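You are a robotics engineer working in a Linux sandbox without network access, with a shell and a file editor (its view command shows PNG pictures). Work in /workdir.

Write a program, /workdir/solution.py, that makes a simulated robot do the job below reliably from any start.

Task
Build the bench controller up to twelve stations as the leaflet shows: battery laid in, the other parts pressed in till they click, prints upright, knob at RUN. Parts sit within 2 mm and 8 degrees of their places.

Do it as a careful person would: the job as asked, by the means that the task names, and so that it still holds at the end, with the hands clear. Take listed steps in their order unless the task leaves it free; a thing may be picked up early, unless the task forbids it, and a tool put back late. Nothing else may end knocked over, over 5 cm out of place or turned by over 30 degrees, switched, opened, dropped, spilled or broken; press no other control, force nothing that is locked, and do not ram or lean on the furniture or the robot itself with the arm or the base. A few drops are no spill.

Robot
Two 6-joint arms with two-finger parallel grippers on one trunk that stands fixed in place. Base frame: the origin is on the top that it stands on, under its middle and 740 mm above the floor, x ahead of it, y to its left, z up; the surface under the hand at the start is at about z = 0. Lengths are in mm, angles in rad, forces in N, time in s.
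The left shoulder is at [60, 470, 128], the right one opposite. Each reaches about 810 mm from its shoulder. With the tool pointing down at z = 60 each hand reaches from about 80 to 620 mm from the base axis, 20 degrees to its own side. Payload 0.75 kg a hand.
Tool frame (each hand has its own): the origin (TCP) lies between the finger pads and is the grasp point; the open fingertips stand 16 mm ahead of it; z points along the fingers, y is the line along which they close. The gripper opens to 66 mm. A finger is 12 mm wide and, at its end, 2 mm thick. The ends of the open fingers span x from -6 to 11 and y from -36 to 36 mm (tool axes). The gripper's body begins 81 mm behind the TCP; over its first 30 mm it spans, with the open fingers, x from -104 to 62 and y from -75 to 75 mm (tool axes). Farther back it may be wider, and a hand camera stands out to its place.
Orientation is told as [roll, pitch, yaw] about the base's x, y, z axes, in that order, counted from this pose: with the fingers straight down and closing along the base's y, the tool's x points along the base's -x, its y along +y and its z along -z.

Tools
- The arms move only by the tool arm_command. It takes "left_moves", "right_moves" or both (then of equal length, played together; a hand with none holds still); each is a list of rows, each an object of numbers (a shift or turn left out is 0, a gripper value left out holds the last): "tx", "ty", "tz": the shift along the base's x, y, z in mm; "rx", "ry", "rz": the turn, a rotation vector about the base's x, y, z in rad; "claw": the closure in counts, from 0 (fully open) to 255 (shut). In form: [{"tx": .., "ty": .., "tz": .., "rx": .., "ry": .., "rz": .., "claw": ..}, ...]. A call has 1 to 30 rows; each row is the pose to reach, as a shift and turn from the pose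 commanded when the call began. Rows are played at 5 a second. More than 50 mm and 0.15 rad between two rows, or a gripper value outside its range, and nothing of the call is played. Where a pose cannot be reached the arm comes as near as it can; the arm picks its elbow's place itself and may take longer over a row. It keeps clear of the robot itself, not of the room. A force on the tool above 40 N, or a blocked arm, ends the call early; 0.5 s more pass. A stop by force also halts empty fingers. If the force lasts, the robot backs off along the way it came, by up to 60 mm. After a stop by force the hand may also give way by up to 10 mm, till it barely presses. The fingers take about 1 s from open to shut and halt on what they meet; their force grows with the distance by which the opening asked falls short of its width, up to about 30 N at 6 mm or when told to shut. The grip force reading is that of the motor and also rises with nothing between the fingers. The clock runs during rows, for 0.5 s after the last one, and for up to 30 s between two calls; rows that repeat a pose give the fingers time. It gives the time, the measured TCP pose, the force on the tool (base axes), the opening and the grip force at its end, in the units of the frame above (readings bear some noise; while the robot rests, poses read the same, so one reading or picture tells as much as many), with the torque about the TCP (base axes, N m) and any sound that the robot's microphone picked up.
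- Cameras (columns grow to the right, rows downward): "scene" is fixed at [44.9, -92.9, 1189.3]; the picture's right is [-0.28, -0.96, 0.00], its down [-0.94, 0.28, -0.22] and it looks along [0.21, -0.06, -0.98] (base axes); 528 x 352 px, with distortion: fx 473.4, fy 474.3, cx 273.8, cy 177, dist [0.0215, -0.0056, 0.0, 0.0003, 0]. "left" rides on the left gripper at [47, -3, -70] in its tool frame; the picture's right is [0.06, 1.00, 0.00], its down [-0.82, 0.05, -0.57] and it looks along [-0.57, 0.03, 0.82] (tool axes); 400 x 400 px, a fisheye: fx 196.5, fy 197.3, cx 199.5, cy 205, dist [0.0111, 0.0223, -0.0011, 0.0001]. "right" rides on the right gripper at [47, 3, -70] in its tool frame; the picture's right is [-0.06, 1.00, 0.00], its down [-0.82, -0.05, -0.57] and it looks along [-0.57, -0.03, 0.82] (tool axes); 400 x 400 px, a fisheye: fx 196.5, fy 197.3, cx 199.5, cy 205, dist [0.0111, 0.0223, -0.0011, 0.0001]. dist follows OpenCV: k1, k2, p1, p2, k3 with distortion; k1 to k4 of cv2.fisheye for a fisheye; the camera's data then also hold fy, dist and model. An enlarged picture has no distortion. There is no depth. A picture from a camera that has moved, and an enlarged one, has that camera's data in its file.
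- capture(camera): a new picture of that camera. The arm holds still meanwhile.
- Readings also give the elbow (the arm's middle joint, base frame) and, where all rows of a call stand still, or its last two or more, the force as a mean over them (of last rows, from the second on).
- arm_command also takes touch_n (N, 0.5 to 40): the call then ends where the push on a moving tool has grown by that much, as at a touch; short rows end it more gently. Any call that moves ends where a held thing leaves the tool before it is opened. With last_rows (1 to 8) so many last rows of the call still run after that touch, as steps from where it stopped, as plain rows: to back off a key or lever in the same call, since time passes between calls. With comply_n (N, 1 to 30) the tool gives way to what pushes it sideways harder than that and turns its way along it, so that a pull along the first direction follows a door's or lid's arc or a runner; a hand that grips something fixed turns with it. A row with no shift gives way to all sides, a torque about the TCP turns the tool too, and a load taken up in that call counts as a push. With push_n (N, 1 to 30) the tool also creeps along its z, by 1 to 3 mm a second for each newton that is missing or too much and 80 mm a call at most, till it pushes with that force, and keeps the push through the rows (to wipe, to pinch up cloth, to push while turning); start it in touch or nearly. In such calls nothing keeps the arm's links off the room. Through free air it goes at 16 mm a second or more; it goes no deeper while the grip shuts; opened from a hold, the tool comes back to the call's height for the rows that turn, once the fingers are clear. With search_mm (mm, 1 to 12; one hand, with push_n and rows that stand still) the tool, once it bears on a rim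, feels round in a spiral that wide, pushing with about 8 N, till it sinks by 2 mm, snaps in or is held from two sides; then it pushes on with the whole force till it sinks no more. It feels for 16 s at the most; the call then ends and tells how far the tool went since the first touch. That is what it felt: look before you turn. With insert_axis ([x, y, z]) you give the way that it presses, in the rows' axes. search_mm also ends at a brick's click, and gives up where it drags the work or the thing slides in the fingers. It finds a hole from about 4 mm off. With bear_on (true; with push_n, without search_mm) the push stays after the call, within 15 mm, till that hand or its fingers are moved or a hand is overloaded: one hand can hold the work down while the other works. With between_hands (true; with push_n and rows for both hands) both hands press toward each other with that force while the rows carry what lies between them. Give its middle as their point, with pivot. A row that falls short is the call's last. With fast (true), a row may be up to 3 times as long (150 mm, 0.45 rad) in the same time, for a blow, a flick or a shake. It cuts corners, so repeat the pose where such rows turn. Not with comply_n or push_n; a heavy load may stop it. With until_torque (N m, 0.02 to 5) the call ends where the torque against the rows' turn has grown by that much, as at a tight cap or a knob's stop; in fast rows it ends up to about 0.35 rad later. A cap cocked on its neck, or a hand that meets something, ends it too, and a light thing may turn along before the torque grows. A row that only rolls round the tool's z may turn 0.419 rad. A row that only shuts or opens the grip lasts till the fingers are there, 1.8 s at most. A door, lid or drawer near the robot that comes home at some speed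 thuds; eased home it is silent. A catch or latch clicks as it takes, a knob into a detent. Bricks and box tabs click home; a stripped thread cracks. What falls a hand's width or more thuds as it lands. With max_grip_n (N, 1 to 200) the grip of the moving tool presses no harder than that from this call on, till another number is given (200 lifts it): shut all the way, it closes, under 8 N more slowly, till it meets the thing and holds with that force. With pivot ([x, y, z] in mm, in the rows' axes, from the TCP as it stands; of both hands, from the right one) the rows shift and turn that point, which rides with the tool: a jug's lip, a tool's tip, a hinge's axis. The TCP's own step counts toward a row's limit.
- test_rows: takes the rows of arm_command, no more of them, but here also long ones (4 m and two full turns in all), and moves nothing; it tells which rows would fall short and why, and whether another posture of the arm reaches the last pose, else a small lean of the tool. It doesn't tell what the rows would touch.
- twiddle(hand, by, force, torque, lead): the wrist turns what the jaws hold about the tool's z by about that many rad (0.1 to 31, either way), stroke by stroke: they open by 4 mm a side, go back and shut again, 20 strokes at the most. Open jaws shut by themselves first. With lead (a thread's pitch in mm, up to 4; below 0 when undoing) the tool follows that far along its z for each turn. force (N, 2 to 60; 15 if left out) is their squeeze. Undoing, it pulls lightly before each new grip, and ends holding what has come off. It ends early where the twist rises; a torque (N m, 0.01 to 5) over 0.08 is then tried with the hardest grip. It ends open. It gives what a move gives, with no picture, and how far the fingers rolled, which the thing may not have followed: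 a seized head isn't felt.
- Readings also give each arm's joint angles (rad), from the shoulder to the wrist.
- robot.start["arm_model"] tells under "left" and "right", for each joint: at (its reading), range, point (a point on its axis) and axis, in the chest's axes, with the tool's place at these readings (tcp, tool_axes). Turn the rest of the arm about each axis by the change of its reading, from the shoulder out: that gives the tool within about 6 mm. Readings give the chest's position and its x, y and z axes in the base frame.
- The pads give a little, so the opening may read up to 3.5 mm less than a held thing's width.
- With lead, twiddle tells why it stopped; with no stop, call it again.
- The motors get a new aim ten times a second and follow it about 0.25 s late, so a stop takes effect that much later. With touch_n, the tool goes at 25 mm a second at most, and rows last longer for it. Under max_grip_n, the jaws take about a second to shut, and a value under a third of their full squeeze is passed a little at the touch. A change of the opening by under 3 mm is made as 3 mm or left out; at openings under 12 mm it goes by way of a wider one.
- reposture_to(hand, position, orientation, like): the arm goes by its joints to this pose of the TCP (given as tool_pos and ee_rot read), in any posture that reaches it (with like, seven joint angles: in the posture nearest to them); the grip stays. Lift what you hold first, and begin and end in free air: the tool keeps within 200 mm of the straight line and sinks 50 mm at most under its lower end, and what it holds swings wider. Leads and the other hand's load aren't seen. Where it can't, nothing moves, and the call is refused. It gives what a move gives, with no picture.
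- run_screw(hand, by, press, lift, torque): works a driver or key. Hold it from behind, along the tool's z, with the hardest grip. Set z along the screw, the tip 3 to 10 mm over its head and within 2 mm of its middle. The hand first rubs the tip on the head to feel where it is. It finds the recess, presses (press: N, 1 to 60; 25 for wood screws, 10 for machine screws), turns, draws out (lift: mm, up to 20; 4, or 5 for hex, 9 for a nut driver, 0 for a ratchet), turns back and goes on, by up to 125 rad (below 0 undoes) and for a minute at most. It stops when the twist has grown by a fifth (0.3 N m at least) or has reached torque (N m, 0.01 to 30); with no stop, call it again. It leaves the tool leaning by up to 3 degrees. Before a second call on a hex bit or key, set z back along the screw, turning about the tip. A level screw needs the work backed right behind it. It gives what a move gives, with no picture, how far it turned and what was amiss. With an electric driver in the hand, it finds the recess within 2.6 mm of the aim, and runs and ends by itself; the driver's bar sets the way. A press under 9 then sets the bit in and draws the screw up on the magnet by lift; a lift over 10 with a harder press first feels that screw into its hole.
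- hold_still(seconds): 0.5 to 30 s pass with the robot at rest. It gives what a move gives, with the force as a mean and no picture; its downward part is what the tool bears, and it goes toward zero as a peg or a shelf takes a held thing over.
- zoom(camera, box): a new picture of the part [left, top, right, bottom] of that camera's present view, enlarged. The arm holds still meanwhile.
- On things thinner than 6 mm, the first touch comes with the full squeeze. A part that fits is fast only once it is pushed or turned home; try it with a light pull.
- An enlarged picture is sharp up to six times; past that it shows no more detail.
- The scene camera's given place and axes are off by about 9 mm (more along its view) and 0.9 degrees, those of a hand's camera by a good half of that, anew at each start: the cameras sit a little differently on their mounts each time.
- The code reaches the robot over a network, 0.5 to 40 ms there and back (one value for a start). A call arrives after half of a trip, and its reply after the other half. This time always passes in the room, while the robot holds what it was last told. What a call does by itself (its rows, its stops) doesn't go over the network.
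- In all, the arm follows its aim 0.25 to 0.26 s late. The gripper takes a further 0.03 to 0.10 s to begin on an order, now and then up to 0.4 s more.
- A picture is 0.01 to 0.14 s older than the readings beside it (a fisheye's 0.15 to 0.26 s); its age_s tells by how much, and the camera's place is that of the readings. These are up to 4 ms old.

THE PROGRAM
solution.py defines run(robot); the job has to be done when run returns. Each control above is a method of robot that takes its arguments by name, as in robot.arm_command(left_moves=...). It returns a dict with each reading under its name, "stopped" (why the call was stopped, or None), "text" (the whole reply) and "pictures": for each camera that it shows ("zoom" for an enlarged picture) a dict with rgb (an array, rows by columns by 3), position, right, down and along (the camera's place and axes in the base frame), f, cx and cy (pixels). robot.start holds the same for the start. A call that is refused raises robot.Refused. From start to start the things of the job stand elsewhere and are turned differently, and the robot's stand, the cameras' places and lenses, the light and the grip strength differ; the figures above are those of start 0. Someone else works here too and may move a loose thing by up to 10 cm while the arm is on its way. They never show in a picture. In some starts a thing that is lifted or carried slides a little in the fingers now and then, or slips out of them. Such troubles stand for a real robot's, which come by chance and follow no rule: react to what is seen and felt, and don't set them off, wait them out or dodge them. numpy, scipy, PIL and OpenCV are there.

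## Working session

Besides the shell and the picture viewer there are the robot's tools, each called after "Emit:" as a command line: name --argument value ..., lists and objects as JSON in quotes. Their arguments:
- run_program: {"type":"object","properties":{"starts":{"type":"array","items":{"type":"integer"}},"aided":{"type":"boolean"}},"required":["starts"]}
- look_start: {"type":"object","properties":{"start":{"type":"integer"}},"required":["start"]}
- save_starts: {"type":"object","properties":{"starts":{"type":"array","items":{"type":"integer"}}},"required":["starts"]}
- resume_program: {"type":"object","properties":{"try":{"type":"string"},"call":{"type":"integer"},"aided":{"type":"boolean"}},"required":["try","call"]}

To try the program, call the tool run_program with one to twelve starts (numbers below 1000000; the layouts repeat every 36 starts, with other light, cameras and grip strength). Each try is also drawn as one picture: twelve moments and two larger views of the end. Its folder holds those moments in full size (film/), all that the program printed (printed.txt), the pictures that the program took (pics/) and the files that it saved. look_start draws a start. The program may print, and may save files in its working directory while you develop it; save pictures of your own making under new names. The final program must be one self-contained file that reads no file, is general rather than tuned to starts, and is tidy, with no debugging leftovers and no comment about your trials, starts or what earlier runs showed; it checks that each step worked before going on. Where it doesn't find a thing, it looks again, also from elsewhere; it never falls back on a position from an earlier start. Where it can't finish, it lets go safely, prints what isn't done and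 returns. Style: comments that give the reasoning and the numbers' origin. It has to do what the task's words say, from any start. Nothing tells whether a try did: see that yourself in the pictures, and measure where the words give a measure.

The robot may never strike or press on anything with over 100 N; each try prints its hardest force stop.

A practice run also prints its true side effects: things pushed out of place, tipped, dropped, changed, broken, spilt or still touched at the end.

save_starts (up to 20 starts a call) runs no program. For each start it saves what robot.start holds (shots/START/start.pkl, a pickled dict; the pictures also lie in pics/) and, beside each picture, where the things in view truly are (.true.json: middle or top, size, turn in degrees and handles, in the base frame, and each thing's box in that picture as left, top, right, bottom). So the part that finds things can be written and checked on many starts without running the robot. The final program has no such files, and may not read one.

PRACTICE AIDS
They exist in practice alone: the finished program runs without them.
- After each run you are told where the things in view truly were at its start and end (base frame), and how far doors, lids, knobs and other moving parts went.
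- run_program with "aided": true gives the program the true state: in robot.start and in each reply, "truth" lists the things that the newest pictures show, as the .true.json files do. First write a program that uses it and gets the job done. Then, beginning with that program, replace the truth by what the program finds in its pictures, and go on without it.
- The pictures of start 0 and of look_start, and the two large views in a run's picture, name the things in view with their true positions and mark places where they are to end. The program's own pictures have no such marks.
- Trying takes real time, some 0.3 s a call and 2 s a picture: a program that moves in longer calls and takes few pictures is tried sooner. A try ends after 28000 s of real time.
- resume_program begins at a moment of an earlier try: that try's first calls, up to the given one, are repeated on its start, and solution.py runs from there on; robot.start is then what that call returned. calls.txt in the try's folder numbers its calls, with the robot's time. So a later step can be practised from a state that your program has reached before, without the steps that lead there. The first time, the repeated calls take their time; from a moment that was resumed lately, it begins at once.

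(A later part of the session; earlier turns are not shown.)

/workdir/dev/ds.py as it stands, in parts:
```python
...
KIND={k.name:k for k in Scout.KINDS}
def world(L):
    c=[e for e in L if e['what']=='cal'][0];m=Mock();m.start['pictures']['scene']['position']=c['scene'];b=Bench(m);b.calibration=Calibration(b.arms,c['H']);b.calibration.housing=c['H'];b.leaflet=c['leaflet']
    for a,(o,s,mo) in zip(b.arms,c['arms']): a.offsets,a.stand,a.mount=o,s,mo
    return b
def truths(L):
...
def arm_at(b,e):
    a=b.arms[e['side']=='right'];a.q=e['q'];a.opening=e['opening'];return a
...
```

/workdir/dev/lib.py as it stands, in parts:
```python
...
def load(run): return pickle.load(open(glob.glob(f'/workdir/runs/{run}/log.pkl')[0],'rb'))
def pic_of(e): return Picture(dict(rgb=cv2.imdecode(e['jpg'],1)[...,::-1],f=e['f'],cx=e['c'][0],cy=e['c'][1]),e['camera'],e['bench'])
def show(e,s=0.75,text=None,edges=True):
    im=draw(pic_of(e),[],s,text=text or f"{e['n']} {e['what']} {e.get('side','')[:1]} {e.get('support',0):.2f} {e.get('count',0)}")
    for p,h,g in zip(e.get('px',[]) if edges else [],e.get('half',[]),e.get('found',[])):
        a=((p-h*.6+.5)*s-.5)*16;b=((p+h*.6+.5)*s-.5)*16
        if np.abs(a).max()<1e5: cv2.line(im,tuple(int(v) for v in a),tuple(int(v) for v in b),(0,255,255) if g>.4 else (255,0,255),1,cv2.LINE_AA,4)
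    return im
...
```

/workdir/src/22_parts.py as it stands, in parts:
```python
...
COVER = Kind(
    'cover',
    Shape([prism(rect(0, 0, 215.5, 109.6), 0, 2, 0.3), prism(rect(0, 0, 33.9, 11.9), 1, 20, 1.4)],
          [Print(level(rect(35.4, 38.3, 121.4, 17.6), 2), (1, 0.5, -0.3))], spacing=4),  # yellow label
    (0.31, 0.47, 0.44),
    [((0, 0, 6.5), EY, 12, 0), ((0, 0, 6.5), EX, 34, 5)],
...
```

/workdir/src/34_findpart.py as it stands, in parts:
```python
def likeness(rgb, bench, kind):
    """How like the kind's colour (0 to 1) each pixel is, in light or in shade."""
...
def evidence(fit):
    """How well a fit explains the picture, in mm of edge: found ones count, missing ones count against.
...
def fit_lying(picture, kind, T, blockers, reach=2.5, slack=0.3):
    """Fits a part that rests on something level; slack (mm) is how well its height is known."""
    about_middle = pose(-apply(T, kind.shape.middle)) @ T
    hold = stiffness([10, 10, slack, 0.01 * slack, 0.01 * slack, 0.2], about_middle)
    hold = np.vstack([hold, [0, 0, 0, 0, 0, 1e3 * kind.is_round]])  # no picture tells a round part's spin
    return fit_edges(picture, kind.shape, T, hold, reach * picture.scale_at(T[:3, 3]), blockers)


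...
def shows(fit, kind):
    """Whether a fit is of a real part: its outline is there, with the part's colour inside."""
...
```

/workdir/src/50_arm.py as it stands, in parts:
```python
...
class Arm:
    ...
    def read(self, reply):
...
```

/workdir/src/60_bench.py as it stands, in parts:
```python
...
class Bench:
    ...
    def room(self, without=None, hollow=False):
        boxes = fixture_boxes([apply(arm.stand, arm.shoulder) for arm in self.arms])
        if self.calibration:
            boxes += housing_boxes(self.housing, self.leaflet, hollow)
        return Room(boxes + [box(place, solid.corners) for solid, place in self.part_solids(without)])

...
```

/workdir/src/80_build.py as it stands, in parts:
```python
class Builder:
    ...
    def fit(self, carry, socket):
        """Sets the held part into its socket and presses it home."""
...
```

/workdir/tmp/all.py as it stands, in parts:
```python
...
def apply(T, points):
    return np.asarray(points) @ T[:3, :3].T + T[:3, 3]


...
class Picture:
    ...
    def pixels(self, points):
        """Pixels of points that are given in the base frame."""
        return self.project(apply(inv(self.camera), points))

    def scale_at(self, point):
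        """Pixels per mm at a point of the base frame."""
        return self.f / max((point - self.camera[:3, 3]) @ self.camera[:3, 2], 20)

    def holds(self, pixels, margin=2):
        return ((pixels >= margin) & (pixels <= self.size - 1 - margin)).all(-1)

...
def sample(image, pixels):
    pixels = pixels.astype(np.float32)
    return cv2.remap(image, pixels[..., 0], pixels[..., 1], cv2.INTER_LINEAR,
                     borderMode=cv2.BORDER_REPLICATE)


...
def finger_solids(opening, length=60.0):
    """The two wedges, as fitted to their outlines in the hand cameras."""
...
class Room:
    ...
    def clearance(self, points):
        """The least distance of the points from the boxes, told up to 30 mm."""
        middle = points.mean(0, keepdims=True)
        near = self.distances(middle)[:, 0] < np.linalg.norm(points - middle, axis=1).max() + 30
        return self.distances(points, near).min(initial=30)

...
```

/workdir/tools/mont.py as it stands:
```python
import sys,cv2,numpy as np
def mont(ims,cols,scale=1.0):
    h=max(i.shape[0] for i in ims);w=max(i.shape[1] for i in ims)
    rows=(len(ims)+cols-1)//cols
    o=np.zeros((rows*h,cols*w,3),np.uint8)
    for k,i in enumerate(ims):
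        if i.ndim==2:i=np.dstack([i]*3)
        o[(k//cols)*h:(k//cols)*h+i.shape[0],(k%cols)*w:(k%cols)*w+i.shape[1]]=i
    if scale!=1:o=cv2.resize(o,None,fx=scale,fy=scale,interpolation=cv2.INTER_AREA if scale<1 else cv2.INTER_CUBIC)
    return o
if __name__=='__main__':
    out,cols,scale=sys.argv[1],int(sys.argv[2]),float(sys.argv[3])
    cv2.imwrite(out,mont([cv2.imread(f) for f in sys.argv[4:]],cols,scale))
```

```bash
cd /workdir && cat dev/v.py dev/w.py dev/calls.py dev/ds.py dev/lib.py && grep -n "missing\|rummage" runs/019_start37/trace.txt | head -20
```

```text
exec(open('/workdir/dev/lib.py').read())
# usage: v.py run whats n0 n1 cols scale
a=sys.argv; L=load(a[1]); W=a[2].split(','); n0,n1=int(a[3]),int(a[4]); cols=int(a[5]); px=int(a[6])
ims=[]
for e in L:
    if 'jpg' in e and (W==['all'] or e['what'] in W) and n0<=e['n']<=n1:
        h=max(pic_of(e).size); ims.append(show(e,px/h,edges=len(a)<8))
print(len(ims)); cv2.imwrite('/workdir/tmp/m.png',mont(ims,cols))
exec(open('/workdir/dev/lib.py').read())
# usage: w.py cols px run:n,n,n run:n ...
a=sys.argv;ims=[]
for s in a[3:]:
    r,ns=s.split(':');L=load(r)
    for n in ns.split(','):
        for e in L:
            if 'jpg' in e and e['n']==abs(int(n)): ims.append(show(e,int(a[2])/max(pic_of(e).size),edges=int(n)>0));break
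cv2.imwrite('/workdir/tmp/m.png',mont(ims,int(a[1])))
exec(open('/workdir/dev/ds.py').read())
# usage: calls.py run n0 n1
a=sys.argv;L=load(a[1]);b=world(L)
for e in L:
    if e['what']=='call' and int(a[2])<=e['n']<=int(a[3]):
        r=e['r'];kw=e['kw']
        s='left' if 'left_moves' in kw else 'right' if 'right_moves' in kw else None
        if s is None: print(e['n'],e['name'],r.get('heard') or '');continue
        A=b.arms[s=='right'];A.read(r);G=A.gripper();rows=kw[s+'_moves']
        print(e['n'],s[0],len(rows),'last',np.array([rows[-1][k] for k in('tx','ty','tz')]).round(1),'claw',rows[0].get('claw'),'G',G[:3,3].round(1),'z',G[:3,2],'q',A.q.round(3).tolist(),'F',r[s+'_contact_force'],'w',r[s+'_grip_width'],r.get('heard') or '',(r['stopped'] or '')[:30],'OUT' if 'out of reach' in r['text'] else '')
exec(open('/workdir/dev/lib.py').read())
np.set_printoptions(precision=2,suppress=True,linewidth=200)
NAMES={'backup battery':BATTERY,'two-station module':MODULE,'green terminal block':GREEN_BLOCK,'white terminal block':WHITE_BLOCK,'blue fuse carrier':FUSE,'orange sensor link':LINK,'red blanking cap':CAP}
KIND={k.name:k for k in Scout.KINDS}
def world(L):
    c=[e for e in L if e['what']=='cal'][0];m=Mock();m.start['pictures']['scene']['position']=c['scene'];b=Bench(m);b.calibration=Calibration(b.arms,c['H']);b.calibration.housing=c['H'];b.leaflet=c['leaflet']
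    for a,(o,s,mo) in zip(b.arms,c['arms']): a.offsets,a.stand,a.mount=o,s,mo
    return b
def truths(L):
    out=[]
    for e in L:
        if e['what']=='truth':
            for t in e['truth']:
                k=NAMES.get(t['name'])
                if k is None: k=KNOB if 'knob' in t['name'] else COVER if 'cover' in t['name'] else None
                if k and not any(k is o[0] and np.linalg.norm(o[1]-t['centre'])<6 for o in out): out.append((k,np.array(t['centre']),t['yaw']))
    return out
def arm_at(b,e):
    a=b.arms[e['side']=='right'];a.q=e['q'];a.opening=e['opening'];return a
RUNS=['014_start%d'%k for k in (1,3,6,10,11,13,15)]

def labelled(L):
    """true parts in the run's own frame: (kind, middle, T or None)"""
    T=truths(L);P=[(KIND[n],apply(X,KIND[n].shape.middle),X,lead) for n,X,lead in [e for e in L if e['what']=='parts'][0]['parts']]
    pr=np.array([(t[1][:2],p[1][:2]) for p in P for t in T if t[0] is p[0] and t[0] is not BATTERY and np.linalg.norm(t[1]-p[1])<16])
    M=cv2.estimateAffinePartial2D(pr[:,0].astype('f4'),pr[:,1].astype('f4'))[0]
    out=[(k,np.r_[M@np.r_[c[:2],1],c[2]],yaw) for k,c,yaw in T]
    for k,m,X,lead in P:
        if k in(KNOB,COVER,CAP) and lead>25 and not any(o[0] is k and np.linalg.norm(o[1]-m)<12 for o in out): out.append((k,m,rotvec(X)[2]/DEG))
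    return out
import glob,pickle,sys,time
sys.path.insert(0,'/workdir/tools')
from mont import mont
exec(open('/workdir/dev/base.py').read()); exec(open('/workdir/dev/kin.py').read())
for _f in sorted(glob.glob('/workdir/src/*.py')): exec(compile(open(_f).read(),_f,'exec'))
def campose(m):
    R=np.array([m['right'],m['down'],m['along']]).T; U,_,V=np.linalg.svd(R); return pose(m['position'],U@V)
def draw(pic,fits,s=1.0,gamma=0.7,text=None):
    im=cv2.resize((255*(np.clip(pic.rgb[...,::-1],0,255)/255.)**gamma).astype(np.uint8),None,fx=s,fy=s,interpolation=cv2.INTER_CUBIC)
    for f in fits if isinstance(fits,(list,tuple)) else [fits]:
        if f is None or f.edges is None: continue
        e=f.edges; px=pic.pixels(apply(f.T,e.points))
        for p,h,g in zip(px,e.half,f.found):
            a=((p-h*.6+.5)*s-.5)*16;b=((p+h*.6+.5)*s-.5)*16
            cv2.line(im,tuple(int(v) for v in a),tuple(int(v) for v in b),(0,255,255) if g>.4 else (255,0,255),1,cv2.LINE_AA,4)
    if text: cv2.putText(im,text,(3,14),0,0.45,(0,0,0),3);cv2.putText(im,text,(3,14),0,0.45,(255,255,255),1)
    return im
def load(run): return pickle.load(open(glob.glob(f'/workdir/runs/{run}/log.pkl')[0],'rb'))
def pic_of(e): return Picture(dict(rgb=cv2.imdecode(e['jpg'],1)[...,::-1],f=e['f'],cx=e['c'][0],cy=e['c'][1]),e['camera'],e['bench'])
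def show(e,s=0.75,text=None,edges=True):
    im=draw(pic_of(e),[],s,text=text or f"{e['n']} {e['what']} {e.get('side','')[:1]} {e.get('support',0):.2f} {e.get('count',0)}")
    for p,h,g in zip(e.get('px',[]) if edges else [],e.get('half',[]),e.get('found',[])):
        a=((p-h*.6+.5)*s-.5)*16;b=((p+h*.6+.5)*s-.5)*16
        if np.abs(a).max()<1e5: cv2.line(im,tuple(int(v) for v in a),tuple(int(v) for v in b),(0,255,255) if g>.4 else (255,0,255),1,cv2.LINE_AA,4)
    return im
def note(*a,**k): pass
def trace(*a): print(*a)
class Mock:
    def __init__(s,k=0): s.start=pickle.load(open(f'/workdir/shots/{k}/start.pkl','rb'))
def recal(L):
    b=Bench(Mock());A={a.side:a for a in b.arms}
    for e in L:
        if e['what']=='scene': b.calibration=Calibration(b.arms,e['T'])
        if e['what'] in('housing','fingers') and e['support']>(.7 if e['what']=='housing' else .8):
            a=A[e['side']];a.q=e['q'];p=pic_of(e)
            f=find_fingers(p,e['opening']) if e['what']=='fingers' else fit_edges(p,HOUSING,e['T'],stiffness([20]*3+[.1]*3),3,[(s,e['G']) for s in finger_solids(66,75)])
            b.calibration.add(a,p,f,e['what']=='fingers')
    for e in L:
        if 'jpg' in e and 'side' in e and e['what']!='fingers':
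            a=A[e['side']];c=a.gripper(e['q'])@a.mount
            if 'T' in e: e['T']=c@inv(e['camera'])@e['T']
            e['camera']=c;e['G']=a.gripper(e['q'])
    return b
def grid_view(p,F,size,px=300,g=2,G=10,text=None):
    sc=px/size;im,m=top_view(p,F,(size,size),sc);im=(255*((im*m[...,None])[::-1,:,::-1]/255)**.55).astype(np.uint8).copy();n=int(size/2/g)
    for i in range(-n,n+1):
        for j in range(-n,n+1): cv2.circle(im,(int(px/2+i*g*sc),int(px/2-j*g*sc)),1 if i*g%G==0==j*g%G else 0,(0,0,255),-1)
    if text: cv2.putText(im,text,(3,14),0,0.45,(0,255,255),1)
    return im
2: 263  247.7 missing ['battery']
7: 273  263.8 missing ['battery']
13: 315  321.0 missing ['battery']
19: 331  345.0 missing ['battery']
34: 359  380.6 missing ['battery']
40: 375  405.3 missing ['battery']
46: 391  432.5 missing ['battery']
61: 419  463.1 missing ['battery']
67: 435  489.0 missing ['battery']
84: 463  524.1 missing ['battery']
90: 479  550.1 missing ['battery']
107: 508  585.7 missing ['battery']
123: 538  619.4 missing ['battery']
129: 555  647.8 missing ['battery']
143: 584  688.9 missing ['battery']
158: 610  723.8 missing ['battery']
173: 640  759.1 missing ['battery']
188: 672  800.9 missing ['battery']
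202: 696  827.9 missing ['battery']
215: 718  851.8 missing ['battery']
```

```bash
cd /workdir && grep -n "cover" runs/019_start36/trace.txt | head; awk '/CARRY cover/{f=1} f' runs/019_start36/trace.txt | cut -c1-170
```

```text
349:1010 1331.5 CARRY cover right w 12 [ 429.4 -427.6   10.6] -> [ 304.4 -184.7   80.6] tilts [1, 0] lead 45
352:1014 1341.1 CARRY cover right w 12 [ 430.3 -450.4    9.4] -> [ 304.4 -184.7   80.6] tilts [0, 0] lead 436
355:1022 1352.4 CARRY cover right w 12 [ 431.1 -450.3   10.2] -> [ 304.4 -184.7   80.6] tilts [0, 0] lead 408
358:1032 1368.5 CARRY cover right w 12 [ 431.7 -449.7   10. ] -> [ 304.4 -184.7   80.6] tilts [0, 0] lead 446
360:1039 1378.3 SETBACK cover the cover has moved
362:1040 1380.0 CARRY cover right w 12 [ 431.1 -450.     9.9] -> [ 304.4 -184.7   80.6] tilts [0, 0] lead 388
364:1046 1384.4 SETBACK cover the cover has moved
366:1047 1386.2 CARRY cover right w 12 [ 431.  -450.5    9.9] -> [ 304.4 -184.7   80.6] tilts [0, 0] lead 135
369:1056 1394.7 CARRY cover right w 12 [ 428.9 -429.     9.6] -> [ 304.4 -184.7   80.6] tilts [0, 0] lead 136
392:1096 1444.5 DONE cover  True
1010 1331.5 CARRY cover right w 12 [ 429.4 -427.6   10.6] -> [ 304.4 -184.7   80.6] tilts [1, 0] lead 45
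1014 1341.1 lies otherwise
1014 1341.1 plan cost 1.4
1014 1341.1 CARRY cover right w 12 [ 430.3 -450.4    9.4] -> [ 304.4 -184.7   80.6] tilts [0, 0] lead 436
1015 1342.1 second look False 435.75152471842017
1022 1352.4 plan cost 1.1
1022 1352.4 CARRY cover right w 12 [ 431.1 -450.3   10.2] -> [ 304.4 -184.7   80.6] tilts [0, 0] lead 408
1026 1362.2 second look False 407.53880457869855
1032 1368.5 plan cost 1.1
1032 1368.5 CARRY cover right w 12 [ 431.7 -449.7   10. ] -> [ 304.4 -184.7   80.6] tilts [0, 0] lead 446
1039 1378.3 pre 0.00 [0. 0. 0. 0. 0. 0.] miss [ 2.2 -1.1 20.7] 29.7
1039 1378.3 SETBACK cover the cover has moved
1040 1380.0 plan cost 1.1
1040 1380.0 CARRY cover right w 12 [ 431.1 -450.     9.9] -> [ 304.4 -184.7   80.6] tilts [0, 0] lead 388
1046 1384.4 pre 0.00 [0. 0. 0. 0. 0. 0.] miss [-0.3  0.5 18.9] 29.7
1046 1384.4 SETBACK cover the cover has moved
1047 1386.2 plan cost 1.1
1047 1386.2 CARRY cover right w 12 [ 431.  -450.5    9.9] -> [ 304.4 -184.7   80.6] tilts [0, 0] lead 135
1050 1388.0 second look False 134.92015583911717
1056 1394.7 plan cost 1.2
1056 1394.7 CARRY cover right w 12 [ 428.9 -429.     9.6] -> [ 304.4 -184.7   80.6] tilts [0, 0] lead 136
1060 1401.3 shut 11.2 32.6 [-0.7 -0.   0.7]
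1062 1402.3 learn 0.56 [-1.9  0.2 -0.7  0.   0.1  0.3]
1067 1409.3 held 1.08 shift 9.13
1068 1409.3 socket 0.00 0 [ 0.  0. -0.  0.  0.  0.]
1071 1412.2 near [ 0.3  0.6  9.7  0.1 -0.1  0.2]
1072 1413.8 press 0 [ 0.5 -0.2  1.9  0.1  0.2 -0. ] [-0.8, 0.8, 3.1]
1073 1414.5 press 6 [ 0.2 -0.3  0.6  0.1  0.1 -0.1] [2.8, 1.3, 11.8]
1074 1415.2 press 12 [ 0.2 -0.3  0.6  0.1  0.1 -0.1] [-0.6, -0.2, 15.7]
1075 1416.0 press 18 [ 0.2 -0.3  0.6  0.2 -0.  -0.1] [0.0, 1.7, 24.3]
1076 1416.7 press 24 [ 0.3 -0.4  0.7  0.1 -0.  -0.1] [0.0, -0.4, 27.4]
1077 1417.5 press 30 [ 0.5 -0.6 -1.   0.1 -0.1 -0.1] [1.4, 2.1, 29.2]
1078 1418.3    > stopped in row 1 (right hand): the force on the tool passed its limit at 40 N (the readings are from after the stop); the commanded pose is now the measu
1084 1425.6 press 0 [-0.   0.8  2.   0.2 -0.   0.3] [-0.6, -0.4, 6.5]
1085 1426.3 press 6 [-0.   0.8  1.9  0.2 -0.1  0.1] [-0.7, -0.2, 15.7]
1086 1428.7 press 12 [-0.   0.9  1.9  0.2 -0.1 -0. ] [-3.7, -3.2, 21.1]
1087 1431.0 press 18 [ 0.1  0.8  2.   0.2 -0.2 -0. ] [-1.9, -2.9, 31.3]
1089 1433.5 POKED 
1091 1436.6 press 0 [ 0.2 -0.7  1.7  0.1 -0.1  0.1] [0.6, 1.3, 12.2]
1092 1437.3 press 6 [ 0.2 -0.7  1.7  0.1 -0.1  0.1] [1.3, 0.2, 15.8]
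1093 1439.7 press 12 [ 0.2 -0.3  1.8  0.3 -0.3  0.1] [-1.4, -0.3, 21.9]
1094 1442.0 press 18 [ 0.3 -0.3  1.8  0.3 -0.3  0.1] [-0.9, 0.0, 31.3]
1096 1444.5 POKED 
1096 1444.5 DONE cover  True
1096 1444.5 SETBACK cover the cover is not home
1096 1444.5 plan cost 1.1
1096 1444.5 CARRY cover right w 12 [ 430.8 -451.6   10.1] -> [ 304.4 -184.7   80.6] tilts [0, 0] lead 424
1100 1451.9 second look False 424.4512066292391
1106 1461.8 SETBACK cover the cover is not where it was
1352 1730.0 rummage cover [300.8 -55.4  78. ] [ 312.8 -131.4  112. ] 0.39 [ 305.1 -204.3   91.9] ev 2759 6
1352 1730.0 plan cost 0.4
1352 1730.0 CARRY cover right w 12 [ 305.1 -204.3   91.9] -> [ 415. -570.    0.] tilts [2, 0] lead 0
1357 1747.4 pre 0.78 [ 0.9  0.9  0.1  0.   0.1 -0. ] miss [-1.   0.8 21.4] 30.1
1359 1750.1 shut 11.2 33.2 [-0.6  0.  -0.5]
1363 1761.9 put [-0.5  1.1  0.2  0.2  0.   0.2] 2.1
1367 1765.7 plan cost 1.1
1367 1765.7 CARRY cover right w 12 [ 414.6 -569.2    9.9] -> [ 304.4 -184.7   80.6] tilts [0, 0] lead 493
1373 1770.1 pre 0.89 [-0.3  0.2  0.1 -0.  -0.  -0.1] miss [ 0.9 -0.5 22.5] 30.1
1375 1772.8 shut 11.2 32.6 [0.6 0.  0.8]
1377 1773.9 learn 0.80 [ 0.4 -0.3 -0.8 -0.   0.1  0.1]
1383 1786.2 held 1.00 shift 0.00
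1384 1786.2 socket 0.87 36 [-0.2  0.4  0.1  0.1  0.  -0. ]
1385 1787.6 near [ 0.5 -0.   8.8 -0.2 -0.3  0.2]
1386 1789.0 press 0 [ 0.6  1.1  2.3  0.2 -0.5  0.1] [1.6, 2.5, 2.2]
1387 1789.7 press 6 [ 0.4  1.1  0.6  0.2 -0.5  0.1] [1.6, 0.5, 5.9]
1388 1790.7    > heard: snap
1388 1790.7 press 12 [ 1.1  1.3 -0.4  0.6 -0.6  0.2] [4.5, 6.4, 13.1]
1391 1794.6 DONE cover snap False
1393 1797.9 cpu 143.75008818
```

```bash
cd /workdir && export OMP_NUM_THREADS=1 && python dev/v.py 019_start36 all 1010 1069 5 300 && cp tmp/m.png tmp/m1.png && python - <<'E'
exec(open('/workdir/dev/ds.py').read())
L=load('019_start37')
ims=[]
for e in L:
    if e['what']=='identify' and np.linalg.norm(e['point'][:2]-[487,339])<40: print(e['n'],e['name'],e['ok'],e['ev'],e['support']); ims.append(show(e,300/max(pic_of(e).size)))
for e in L:
    if e['what']=='scan':
        p=pic_of(e);px=p.pixels(np.array([487,339,10.]))
        if p.holds(px): 
            print('scan',e['n'],px)
            if len(ims)<10: ims.append(show(e,300/max(p.size)))
cv2.imwrite('tmp/m.png',mont(ims[:10],5))
E
```

```text
16
160 battery False 104.28745767670688 0.6073890255445268
161 sensor link True 33.50903228840047 0.4610688070154044
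243 battery False 115.2776411992178 0.8490692585051249
244 sensor link False 17.20847577662861 0.5152239940800504
246 battery False 110.99140600137626 0.8242567991056742
247 sensor link False 17.60347521288713 0.5242833814137963
1200 battery False 124.22763771910883 0.6675082358880033
1201 sensor link True 35.905614995400185 0.6005610078497257
scan 144 [ 18.28 318.56]
scan 159 [198.32 202.15]
scan 173 [ 80.39 179.95]
scan 189 [267.5  152.35]
scan 202 [189.77 276.85]
scan 242 [220.18  86.62]
scan 245 [268.83 384.95]
scan 283 [228.93 375.13]
scan 909 [279.4  242.73]
scan 912 [310.61 265.94]
scan 913 [ 33.04 321.68]
scan 974 [112.24 336.42]
scan 977 [26.67 97.96]
scan 978 [234.   247.43]
scan 1199 [395.98 226.36]
scan 1204 [193.22 176.96]
scan 1207 [ 98.49 368.27]
scan 1208 [226.16 100.74]
scan 1220 [182.33  11.92]
scan 1264 [282.76  74.16]
scan 1487 [278.95 138.76]
scan 1493 [349.41 377.45]
scan 1495 [110.48 230.94]
scan 1509 [151.22 178.13]
scan 1520 [186.34 294.89]
scan 1579 [185.31 196.96]
scan 1787 [247.29 202.39]
scan 1788 [368.12 395.31]
scan 1792 [112.6   78.54]
scan 1829 [353.15  67.87]
scan 1847 [390.39 225.79]
scan 1855 [367.44 205.53]
scan 1859 [165.92 263.18]
scan 1888 [157.73 333.41]
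```

View /workdir/tmp/m1.png

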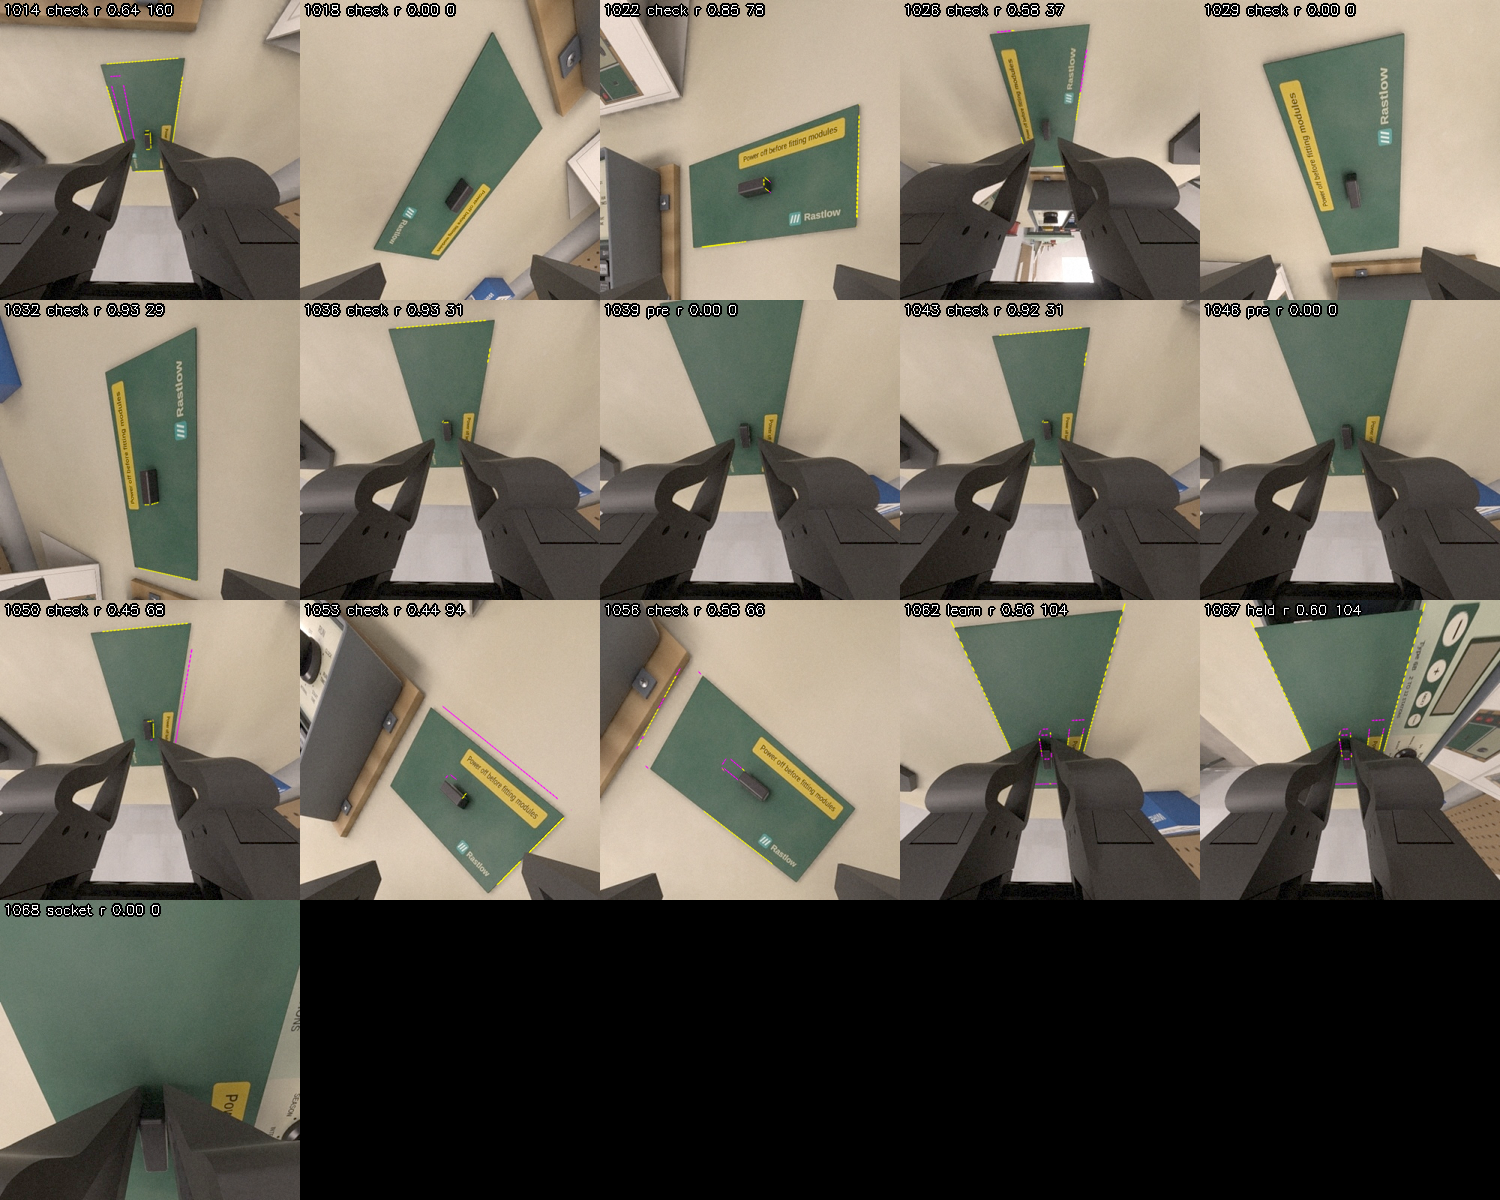

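View /workdir/tmp/m.png

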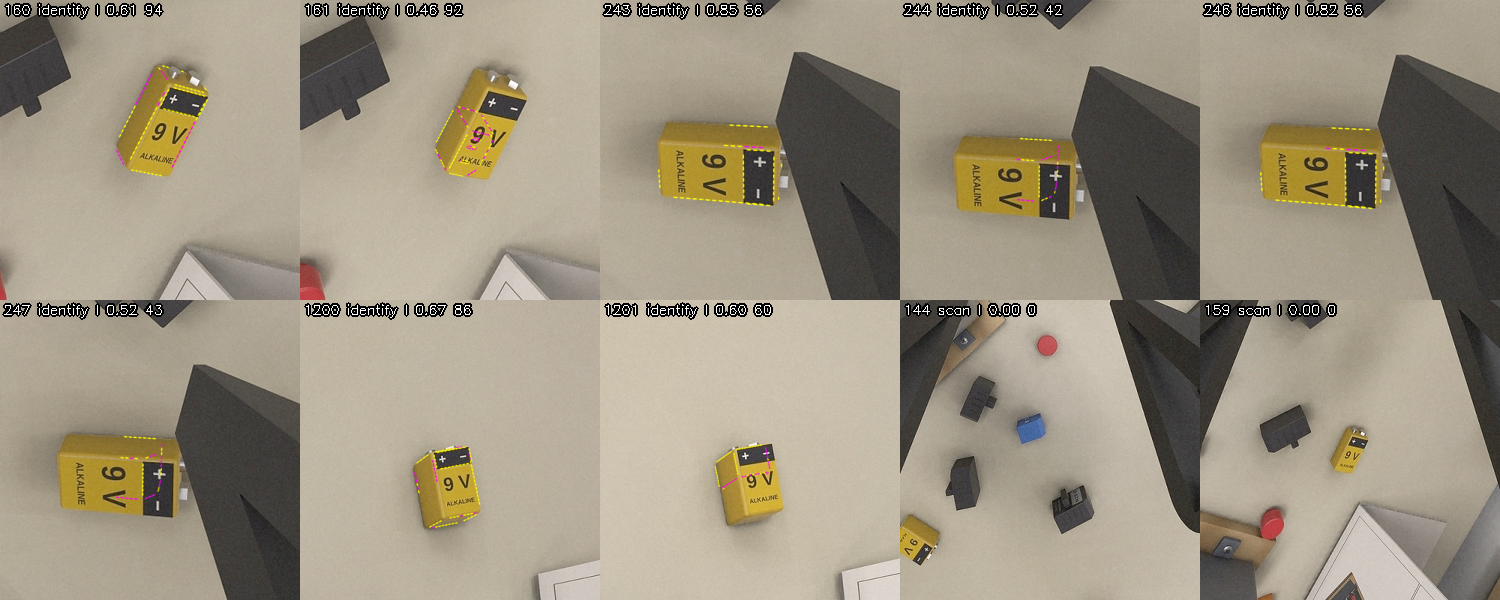

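```bash
cd /workdir && export OMP_NUM_THREADS=1 && python - <<'E'
exec(open('/workdir/dev/ds.py').read())
L=load('019_start36')
for e in L:
    if e['what']=='identify' and e['name']=='cover': print(e['n'],e['ok'],e['ev'],e['support'],e['count'],e['T'][:3,3])
for e in [e for e in L if e['what']=='parts']:
    if e['n']>1000 or e['n']<300: print(e['n'],[(n,T[:3,3].round()) for n,T,l in e['parts'] if n=='cover'])
L=load('019_start37');b=world(L)
for e in L:
    if e['what']=='identify' and e['n'] in (160,161,243,1200,1201):
        p=pic_of(e);k=KIND[e['name']];fit=fit_lying(p,k,e['T'],[]);edges=fit.edges
        rim = p.pixels(apply(fit.T, edges.points[edges.outline]))
        out = 1.5 * p.scale_at(fit.T[:3, 3]) * edges.normal[edges.outline]
        inside, outside = sample(p.rgb, np.array([rim - out, rim + out]))
        print(e['n'],e['name'],shows(fit,k),p.bench,np.median(inside,0)/p.bench,np.median(outside,0)/p.bench,likeness(outside,p.bench,COVER).mean(),likeness(inside,p.bench,k).mean(),fit.found[edges.outline].mean(), b.room().clearance(apply(e['T'],k.shape.middle)[None]))
for e in L:
    if e['what']=='identify' and e['ok']: print(e['n'],e['name'],round(e['ev']),round(e['support'],2),e['count'],e['T'][:3,3].round())
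E
```

```text
94 True 697.9882003145797 0.8430112228550068 231 [ 430.29 -450.38   -0.57]
103 False -1.0 0.0 0 [ 430.37 -450.57   -0.11]
107 False 327.8164216654695 0.8954468793137065 79 [ 430.3  -450.53   -0.09]
132 True 399.71961564386095 0.5803006406272866 244 [ 429.51 -427.55    0.6 ]
192 False 31.008601415499292 0.3530700367671733 121 [ 372.   -373.38   -0.2 ]
511 False 159.45203376943266 0.8725680613347437 69 [ 430.24 -452.04    0.02]
193 [('cover', array([ 430., -450.,   -1.])), ('cover', array([ 430., -428.,    1.]))]
213 [('cover', array([ 430., -450.,   -1.])), ('cover', array([ 430., -428.,    1.]))]
232 [('cover', array([ 430., -450.,   -1.])), ('cover', array([ 430., -428.,    1.]))]
259 [('cover', array([ 430., -450.,   -1.])), ('cover', array([ 430., -428.,    1.]))]
276 [('cover', array([ 430., -450.,   -1.])), ('cover', array([ 430., -428.,    1.]))]
292 [('cover', array([ 430., -450.,   -1.])), ('cover', array([ 430., -428.,    1.]))]
1010 [('cover', array([ 430., -450.,   -1.])), ('cover', array([ 430., -428.,    1.]))]
1014 [('cover', array([ 430., -450.,   -1.])), ('cover', array([ 431., -450.,    0.]))]
1022 [('cover', array([ 431., -452.,    0.])), ('cover', array([ 431., -450.,    0.]))]
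1032 [('cover', array([ 431., -452.,    0.])), ('cover', array([ 432., -450.,    0.]))]
1040 [('cover', array([ 431., -452.,    0.])), ('cover', array([ 431., -450.,   -0.]))]
1047 [('cover', array([ 431., -452.,    0.])), ('cover', array([ 431., -451.,   -0.]))]
1056 [('cover', array([ 431., -452.,    0.])), ('cover', array([ 429., -429.,   -0.]))]
1096 [('cover', array([ 431., -452.,    0.])), ('cover', array([ 304., -185.,   81.]))]
1106 [('cover', array([ 431., -452.,    0.]))]
1367 [('cover', array([ 415., -569.,   -0.]))]
160 battery False [163.59 151.78 130.74] [0.71 0.59 0.21] [0.83 0.82 0.78] 0.0 0.930067498510341 0.48173800114589943 30.0
161 sensor link True [163.59 151.78 130.74] [0.93 0.76 0.21] [0.86 0.82 0.52] 0.0 0.33195381817865954 0.5014490447632751 30.0
243 battery True [147.31 136.91 117.78] [0.82 0.66 0.21] [0.74 0.72 0.7 ] 0.0 0.9302325581395349 0.7628271212791619 30.0
1200 battery False [155.82 145.3  126.55] [0.72 0.58 0.2 ] [0.83 0.8  0.75] 0.0 0.6949232935442009 0.48773748734267214 30.0
1201 sensor link True [155.82 145.3  126.55] [0.78 0.63 0.26] [0.92 0.89 0.57] 0.0 0.32520713888795477 0.5672949981131918 30.0
79 cover 461 0.66 221 [ 387. -333.    0.]
82 green block 51 0.59 102 [ 395. -181.   -0.]
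83 green block 93 0.59 110 [ 321. -187.   -0.]
101 green block 64 0.71 88 [ 239. -369.   -0.]
121 green block 73 0.64 94 [159. -79.  -0.]
122 knob 210 0.76 180 [ 207. -213.    0.]
138 cap 89 0.68 83 [219. 277.  -1.]
139 green block 89 0.78 102 [194.  96.  -0.]
140 module 183 0.79 144 [116. 153.  11.]
141 module 162 0.81 129 [192. 190.  11.]
145 fuse carrier 85 0.81 89 [305. 348.   8.]
146 module 240 0.81 159 [332. 453.  11.]
147 module 143 0.65 142 [389. 337.  11.]
148 module 150 0.79 123 [327. 258.  11.]
156 module 198 0.81 150 [414. 591.  11.]
161 sensor link 34 0.46 92 [484. 329.   0.]
162 cap 98 0.68 95 [457. 237.  -0.]
198 sensor link 94 0.88 74 [523. 145.  -0.]
199 green block 100 0.7 108 [523. -52.  -0.]
226 white block 107 0.73 110 [ 260. -212.   -1.]
277 module 172 0.85 120 [ 37. 199.  11.]
1201 sensor link 36 0.6 60 [485. 343.   8.]
1808 cover 51 0.57 70 [ 375. -315.   -0.]
```

```bash
cd /workdir && export OMP_NUM_THREADS=1 && cat > dev/t14.py <<'E'
exec(open('/workdir/dev/ds.py').read())
rows=[]
for run in sorted(glob.glob('/workdir/runs/01[6-9]_*')):
    run=run.split('/')[-1]
    try: L=load(run);b=world(L)
    except Exception as x: continue
    T=truths(L)
    for e in L:
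        if e['what'] in('identify','check') and e['count']>8 and e['ev']>15:
            p=pic_of(e);k=KIND[e['name']];a=arm_at(b,e)
            fit=fit_lying(p,k,e['T'],[(s,e['G']) for s in finger_solids(e['opening'],75)],reach=1);edges=fit.edges
            if not fit.count or edges.outline.sum()<8: continue
            rim = p.pixels(apply(fit.T, edges.points[edges.outline]))
            out = 1.5 * p.scale_at(fit.T[:3, 3]) * edges.normal[edges.outline]
            inside, outside = sample(p.rgb, np.array([rim - out, rim + out]))
            m=apply(fit.T,k.shape.middle)
            real=any(t[0] is k and np.linalg.norm(t[1]-m)<12 for t in T)
            differ=(np.linalg.norm((inside-outside)/p.bench,axis=1)>0.1).mean()
            rows.append((run,e['n'],e['what'],k.name,real,e['ok'],evidence(fit),fit.found[edges.outline].mean(),likeness(inside,p.bench,k).mean(),likeness(outside,p.bench,k).mean(),differ))
pickle.dump(rows,open('/workdir/tmp/rows.pkl','wb'))
E
time python dev/t14.py; python - <<'E'
import pickle,numpy as np
np.set_printoptions(precision=2,suppress=True,linewidth=200)
R=pickle.load(open('/workdir/tmp/rows.pkl','rb'))
for k in sorted({r[3] for r in R}):
    for real in (True,False):
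        A=np.array([r[5:] for r in R if r[3]==k and r[4]==real],float)
        if len(A): print(k,real,len(A),'ok %d'%A[:,0].sum(),*[n+str(np.percentile(A[:,i],[0,5,50] if real else [50,95,100])) for i,n in ((1,'ev'),(2,'outl'),(3,'in'))],'out',np.percentile(A[:,4],[50,95,100]),'dif',np.percentile(A[:,5],[0,5,50]))
E
```

```text
battery True 90 ok 86 ev[ 62.96 108.47 138.48] outl[0.47 0.58 0.74] in[0.46 0.65 0.81] out [0.   0.01 0.12] dif [0.96 1.   1.  ]
battery False 294 ok 31 ev[32.89 58.58 78.71] outl[0.4  0.69 0.76] in[0.47 1.   1.  ] out [0.1  0.26 0.52] dif [0.17 0.36 0.5 ]
cap True 13 ok 13 ev[78.85 78.98 88.55] outl[0.59 0.59 0.61] in[0.86 0.89 0.99] out [0.11 0.12 0.12] dif [0.96 0.99 1.  ]
cap False 97 ok 96 ev[ 99.04 123.75 127.71] outl[0.75 0.85 0.9 ] in[0.97 1.   1.  ] out [0.05 0.12 0.19] dif [0.98 1.   1.  ]
cover False 154 ok 79 ev[520.42 874.13 982.61] outl[0.86 0.9  0.92] in[0.85 0.97 0.98] out [0.16 0.29 0.53] dif [0.27 0.5  0.92]
fuse carrier True 187 ok 185 ev[26.22 37.84 66.37] outl[0.54 0.73 0.85] in[0.48 0.57 0.95] out [0. 0. 0.] dif [1. 1. 1.]
fuse carrier False 4 ok 4 ev[69.77 94.95 95.93] outl[0.86 0.91 0.92] in[0.96 1.   1.  ] out [0. 0. 0.] dif [1. 1. 1.]
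green block True 521 ok 484 ev[23.95 38.03 64.69] outl[0.43 0.64 0.8 ] in[0.38 0.77 0.96] out [0.   0.   0.24] dif [0.69 0.92 1.  ]
green block False 9 ok 3 ev[25.4  72.96 74.13] outl[0.35 0.86 0.86] in[0.32 0.99 1.  ] out [0.16 0.31 0.33] dif [0.39 0.4  0.59]
knob True 3 ok 3 ev[208.55 208.86 211.64] outl[0.81 0.81 0.82] in[0.55 0.56 0.69] out [0.04 0.06 0.06] dif [0.86 0.86 0.86]
knob False 59 ok 57 ev[215.59 241.3  243.99] outl[0.79 0.9  0.91] in[0.81 0.95 0.97] out [0.14 0.27 0.27] dif [0.4  0.81 0.89]
module True 950 ok 945 ev[ 39.64 118.37 163.33] outl[0.43 0.66 0.78] in[0.08 0.62 0.9 ] out [0.19 0.42 0.59] dif [0.47 0.72 0.9 ]
module False 24 ok 3 ev[ 34.85 130.36 203.56] outl[0.39 0.78 0.87] in[0.75 0.99 1.  ] out [0.3  0.76 0.77] dif [0.23 0.24 0.45]
sensor link True 58 ok 57 ev[26.8  75.31 85.4 ] outl[0.62 0.66 0.81] in[0.75 0.79 1.  ] out [0.   0.01 0.08] dif [1. 1. 1.]
sensor link False 8 ok 3 ev[19.07 34.57 34.98] outl[0.46 0.54 0.57] in[0.33 0.4  0.43] out [0.15 0.26 0.28] dif [0.37 0.39 0.65]
white block True 76 ok 74 ev[36.7  42.79 66.4 ] outl[0.41 0.53 0.79] in[0.54 0.87 1.  ] out [1. 1. 1.] dif [0.51 0.65 0.87]
white block False 185 ok 1 ev[ 21.09  81.85 134.09] outl[0.42 0.82 0.9 ] in[0.34 1.   1.  ] out [0.67 1.   1.  ] dif [0.16 0.25 0.57]
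real	0m32.880s
user	0m32.682s
sys	0m0.176s
```

```bash
cd /workdir && export OMP_NUM_THREADS=1 && awk '/CARRY fuse/{f=1} /CARRY common/{f=0} f' runs/019_start17/trace.txt | cut -c1-420 | head -50; grep -h -B1 "fell short" runs/01[6-8]*/trace.txt | cut -c1-400 | head -20
```

```text
 764 1043.0 CARRY fuse left w 30 [225.8 517.8   7.7] -> [100. 105.   0.] tilts [51, 39] lead 17
 770 1056.5    > left hand out of reach, approached as far as the arm can: row 3 (row 3: the arm would meet the robot's body; short by 7.0 mm and 0.0 rad)
 770 1056.5 SETBACK fuse the left arm fell short
 771 1058.2 plan cost 8.0
 771 1058.2 CARRY fuse left w 30 [224.8 517.9   7.6] -> [100. 105.   0.] tilts [38, 51] lead 61
 778 1069.8 pre 0.89 [-0.1  0.1 -0.1 -0.  -0.  -0.1] miss [-0.  -6.5 20. ] 47.9
 779 1070.5    > left hand out of reach, approached as far as the arm can: row 1 (row 1: the arm would meet the robot's body; short by 6.0 mm and 0.0 rad)
 779 1070.5 SETBACK fuse the left arm fell short
 780 1072.3 plan cost 10.7
 780 1072.3 CARRY fuse left w 30 [224.8 517.2   7.4] -> [100. 105.   0.] tilts [51, 39] lead 0
 784 1081.3 second look True 37.89220690311343
 787 1086.0 plan cost 10.8
 787 1086.0 CARRY fuse left w 30 [224.4 517.3   7.6] -> [100. 105.   0.] tilts [51, 39] lead 65
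 791 1094.0    > left hand out of reach, approached as far as the arm can: row 3 (row 3: the arm would meet the robot's body; short by 9.0 mm and 0.0 rad)
 791 1094.0 SETBACK fuse the left arm fell short
 791 1094.0 plan cost 13.6
 791 1094.0 CARRY fuse left w 30 [224.7 517.9   7.6] -> [100. 105.   0.] tilts [38, 51] lead 104
 798 1105.8 pre 0.88 [ 0.  -0.2  0.2 -0.  -0.  -0.1] miss [-0.6 -6.5 19.6] 47.9
 799 1106.6    > left hand out of reach, approached as far as the arm can: row 1 (row 1: the arm would meet the robot's body; short by 6.0 mm and 0.0 rad)
 799 1106.6 SETBACK fuse the left arm fell short
 800 1108.3 plan cost 18.2
 800 1108.3 CARRY fuse left w 30 [224.9 517.1   7.7] -> [100. 105.   0.] tilts [52, 39] lead 0
 804 1117.4 second look True 34.828327184747536
 807 1122.0 plan cost 18.9
 807 1122.0 CARRY fuse left w 30 [224.5 517.2   7.5] -> [100. 105.   0.] tilts [51, 39] lead 109
 811 1130.2    > left hand out of reach, approached as far as the arm can: row 3 (row 3: the arm would meet the robot's body; short by 9.0 mm and 0.0 rad)
 811 1130.2 SETBACK fuse the left arm fell short
 811 1130.2 plan cost 10.5
 811 1130.2 CARRY fuse left w 21 [224.8 517.9   7.8] -> [420.2 579.1   8. ] tilts [13, 13] lead 106
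 817 1150.7 pre 0.88 [-0.1 -0.1 -0.  -0.   0.  -0. ] miss [ 1.6  0.4 18.8] 38.9
 819 1153.3 shut 19.8 32.8 [-1.1 -0.  -0.6]
 822 1158.8 put [ 1.3 -1.   0.5  0.1  0.  -0.1] 2.9
 826 1162.7 plan cost 6.4
 826 1162.7 CARRY fuse left w 30 [415.6 569.4   7.3] -> [100. 105.   0.] tilts [39, 51] lead 8
 829 1169.5 second look True 23.151305686017636
 832 1173.4 plan cost 6.4
 832 1173.4 CARRY fuse left w 30 [415.2 569.6   7.5] -> [100. 105.   0.] tilts [38, 51] lead 42
 838 1182.2 pre 0.81 [-0.1 -0.1  0.1 -0.1  0.   0.1] miss [-3.6 -6.1 20.1] 47.9
 840 1184.9 shut 28.8 32.9 [-0.8 -0.  -0.2]
 844 1194.5 put [0.8 1.2 0.4 0.2 0.2 0.4] 4.6
 848 1198.4 plan cost 1.6
 848 1198.4 CARRY fuse left w 30 [100.3 106.4  10.4] -> [317.3 106.7  46.1] tilts [13, 13] lead 33
 855 1210.7 pre 0.78 [-0.1  0.   0.2  0.   0.  -0. ] miss [-2.4  0.9 20. ] 47.9
 857 1213.4 shut 28.8 32.9 [-0.8 -0.   0.5]
 859 1214.4 learn 0.75 [-0.   0.2 -0.2  0.  -0.  -0. ]
 864 1223.1 held 1.02 shift 0.17
 865 1223.1 socket 0.90 117 [ 0.2  0.   0.2 -0.   0.  -0.1]
 866 1224.5 near [ 0.3 -0.2 10.4 -0.2 -0.1  0.1]
 867 1226.1 press 0 [-0.2 -0.5  3.7 -0.1  0.1  0.2] [0.9, -0.6, 12.4]
 868 1226.8    > heard: snap
 841 1151.9    > left hand out of reach, approached as far as the arm can: row 2 (row 2: the arm would meet the robot's body; short by 5.0 mm and 0.0 rad)
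 841 1151.9 SETBACK fuse the left arm fell short: out of reach
--
 849 1161.5    > left hand out of reach, approached as far as the arm can: row 2 (row 2: the arm would meet the robot's body; short by 4.0 mm and 0.0 rad)
 849 1161.5 SETBACK fuse the left arm fell short: out of reach
--
 857 1170.8    > left hand out of reach, approached as far as the arm can: row 2 (row 2: the arm would meet the robot's body; short by 4.0 mm and 0.0 rad)
 857 1170.8 SETBACK fuse the left arm fell short: out of reach
--
 865 1180.4    > left hand out of reach, approached as far as the arm can: row 2 (row 2: the arm would meet the robot's body; short by 4.0 mm and 0.0 rad)
 865 1180.4 SETBACK fuse the left arm fell short: out of reach
--
 873 1189.8    > left hand out of reach, approached as far as the arm can: row 2 (row 2: the arm would meet the robot's body; short by 4.0 mm and 0.0 rad)
 873 1189.8 SETBACK fuse the left arm fell short: out of reach
--
 184  220.9    > stopped in row 1 (right hand): the force on the tool passed its limit at 45 N (the readings are from after the stop); the commanded pose is now the measured one
 184  220.9 SETBACK bay 1 the right arm fell short: stopped in row 1 (right hand): the force on the tool passed its limit at 45 N (the readings are from after the stop); the commanded pose is now the measured one
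--
 193  232.1    > stopped in row 1 (right hand): the force on the tool passed its limit at 47 N (the readings are from after the stop); the commanded pose is now the measured one
 193  232.1 SETBACK bay 1 the right arm fell short: stopped in row 1 (right hand): the force on the tool passed its limit at 47 N (the readings are from after the stop); the commanded pose is now the measured one
```

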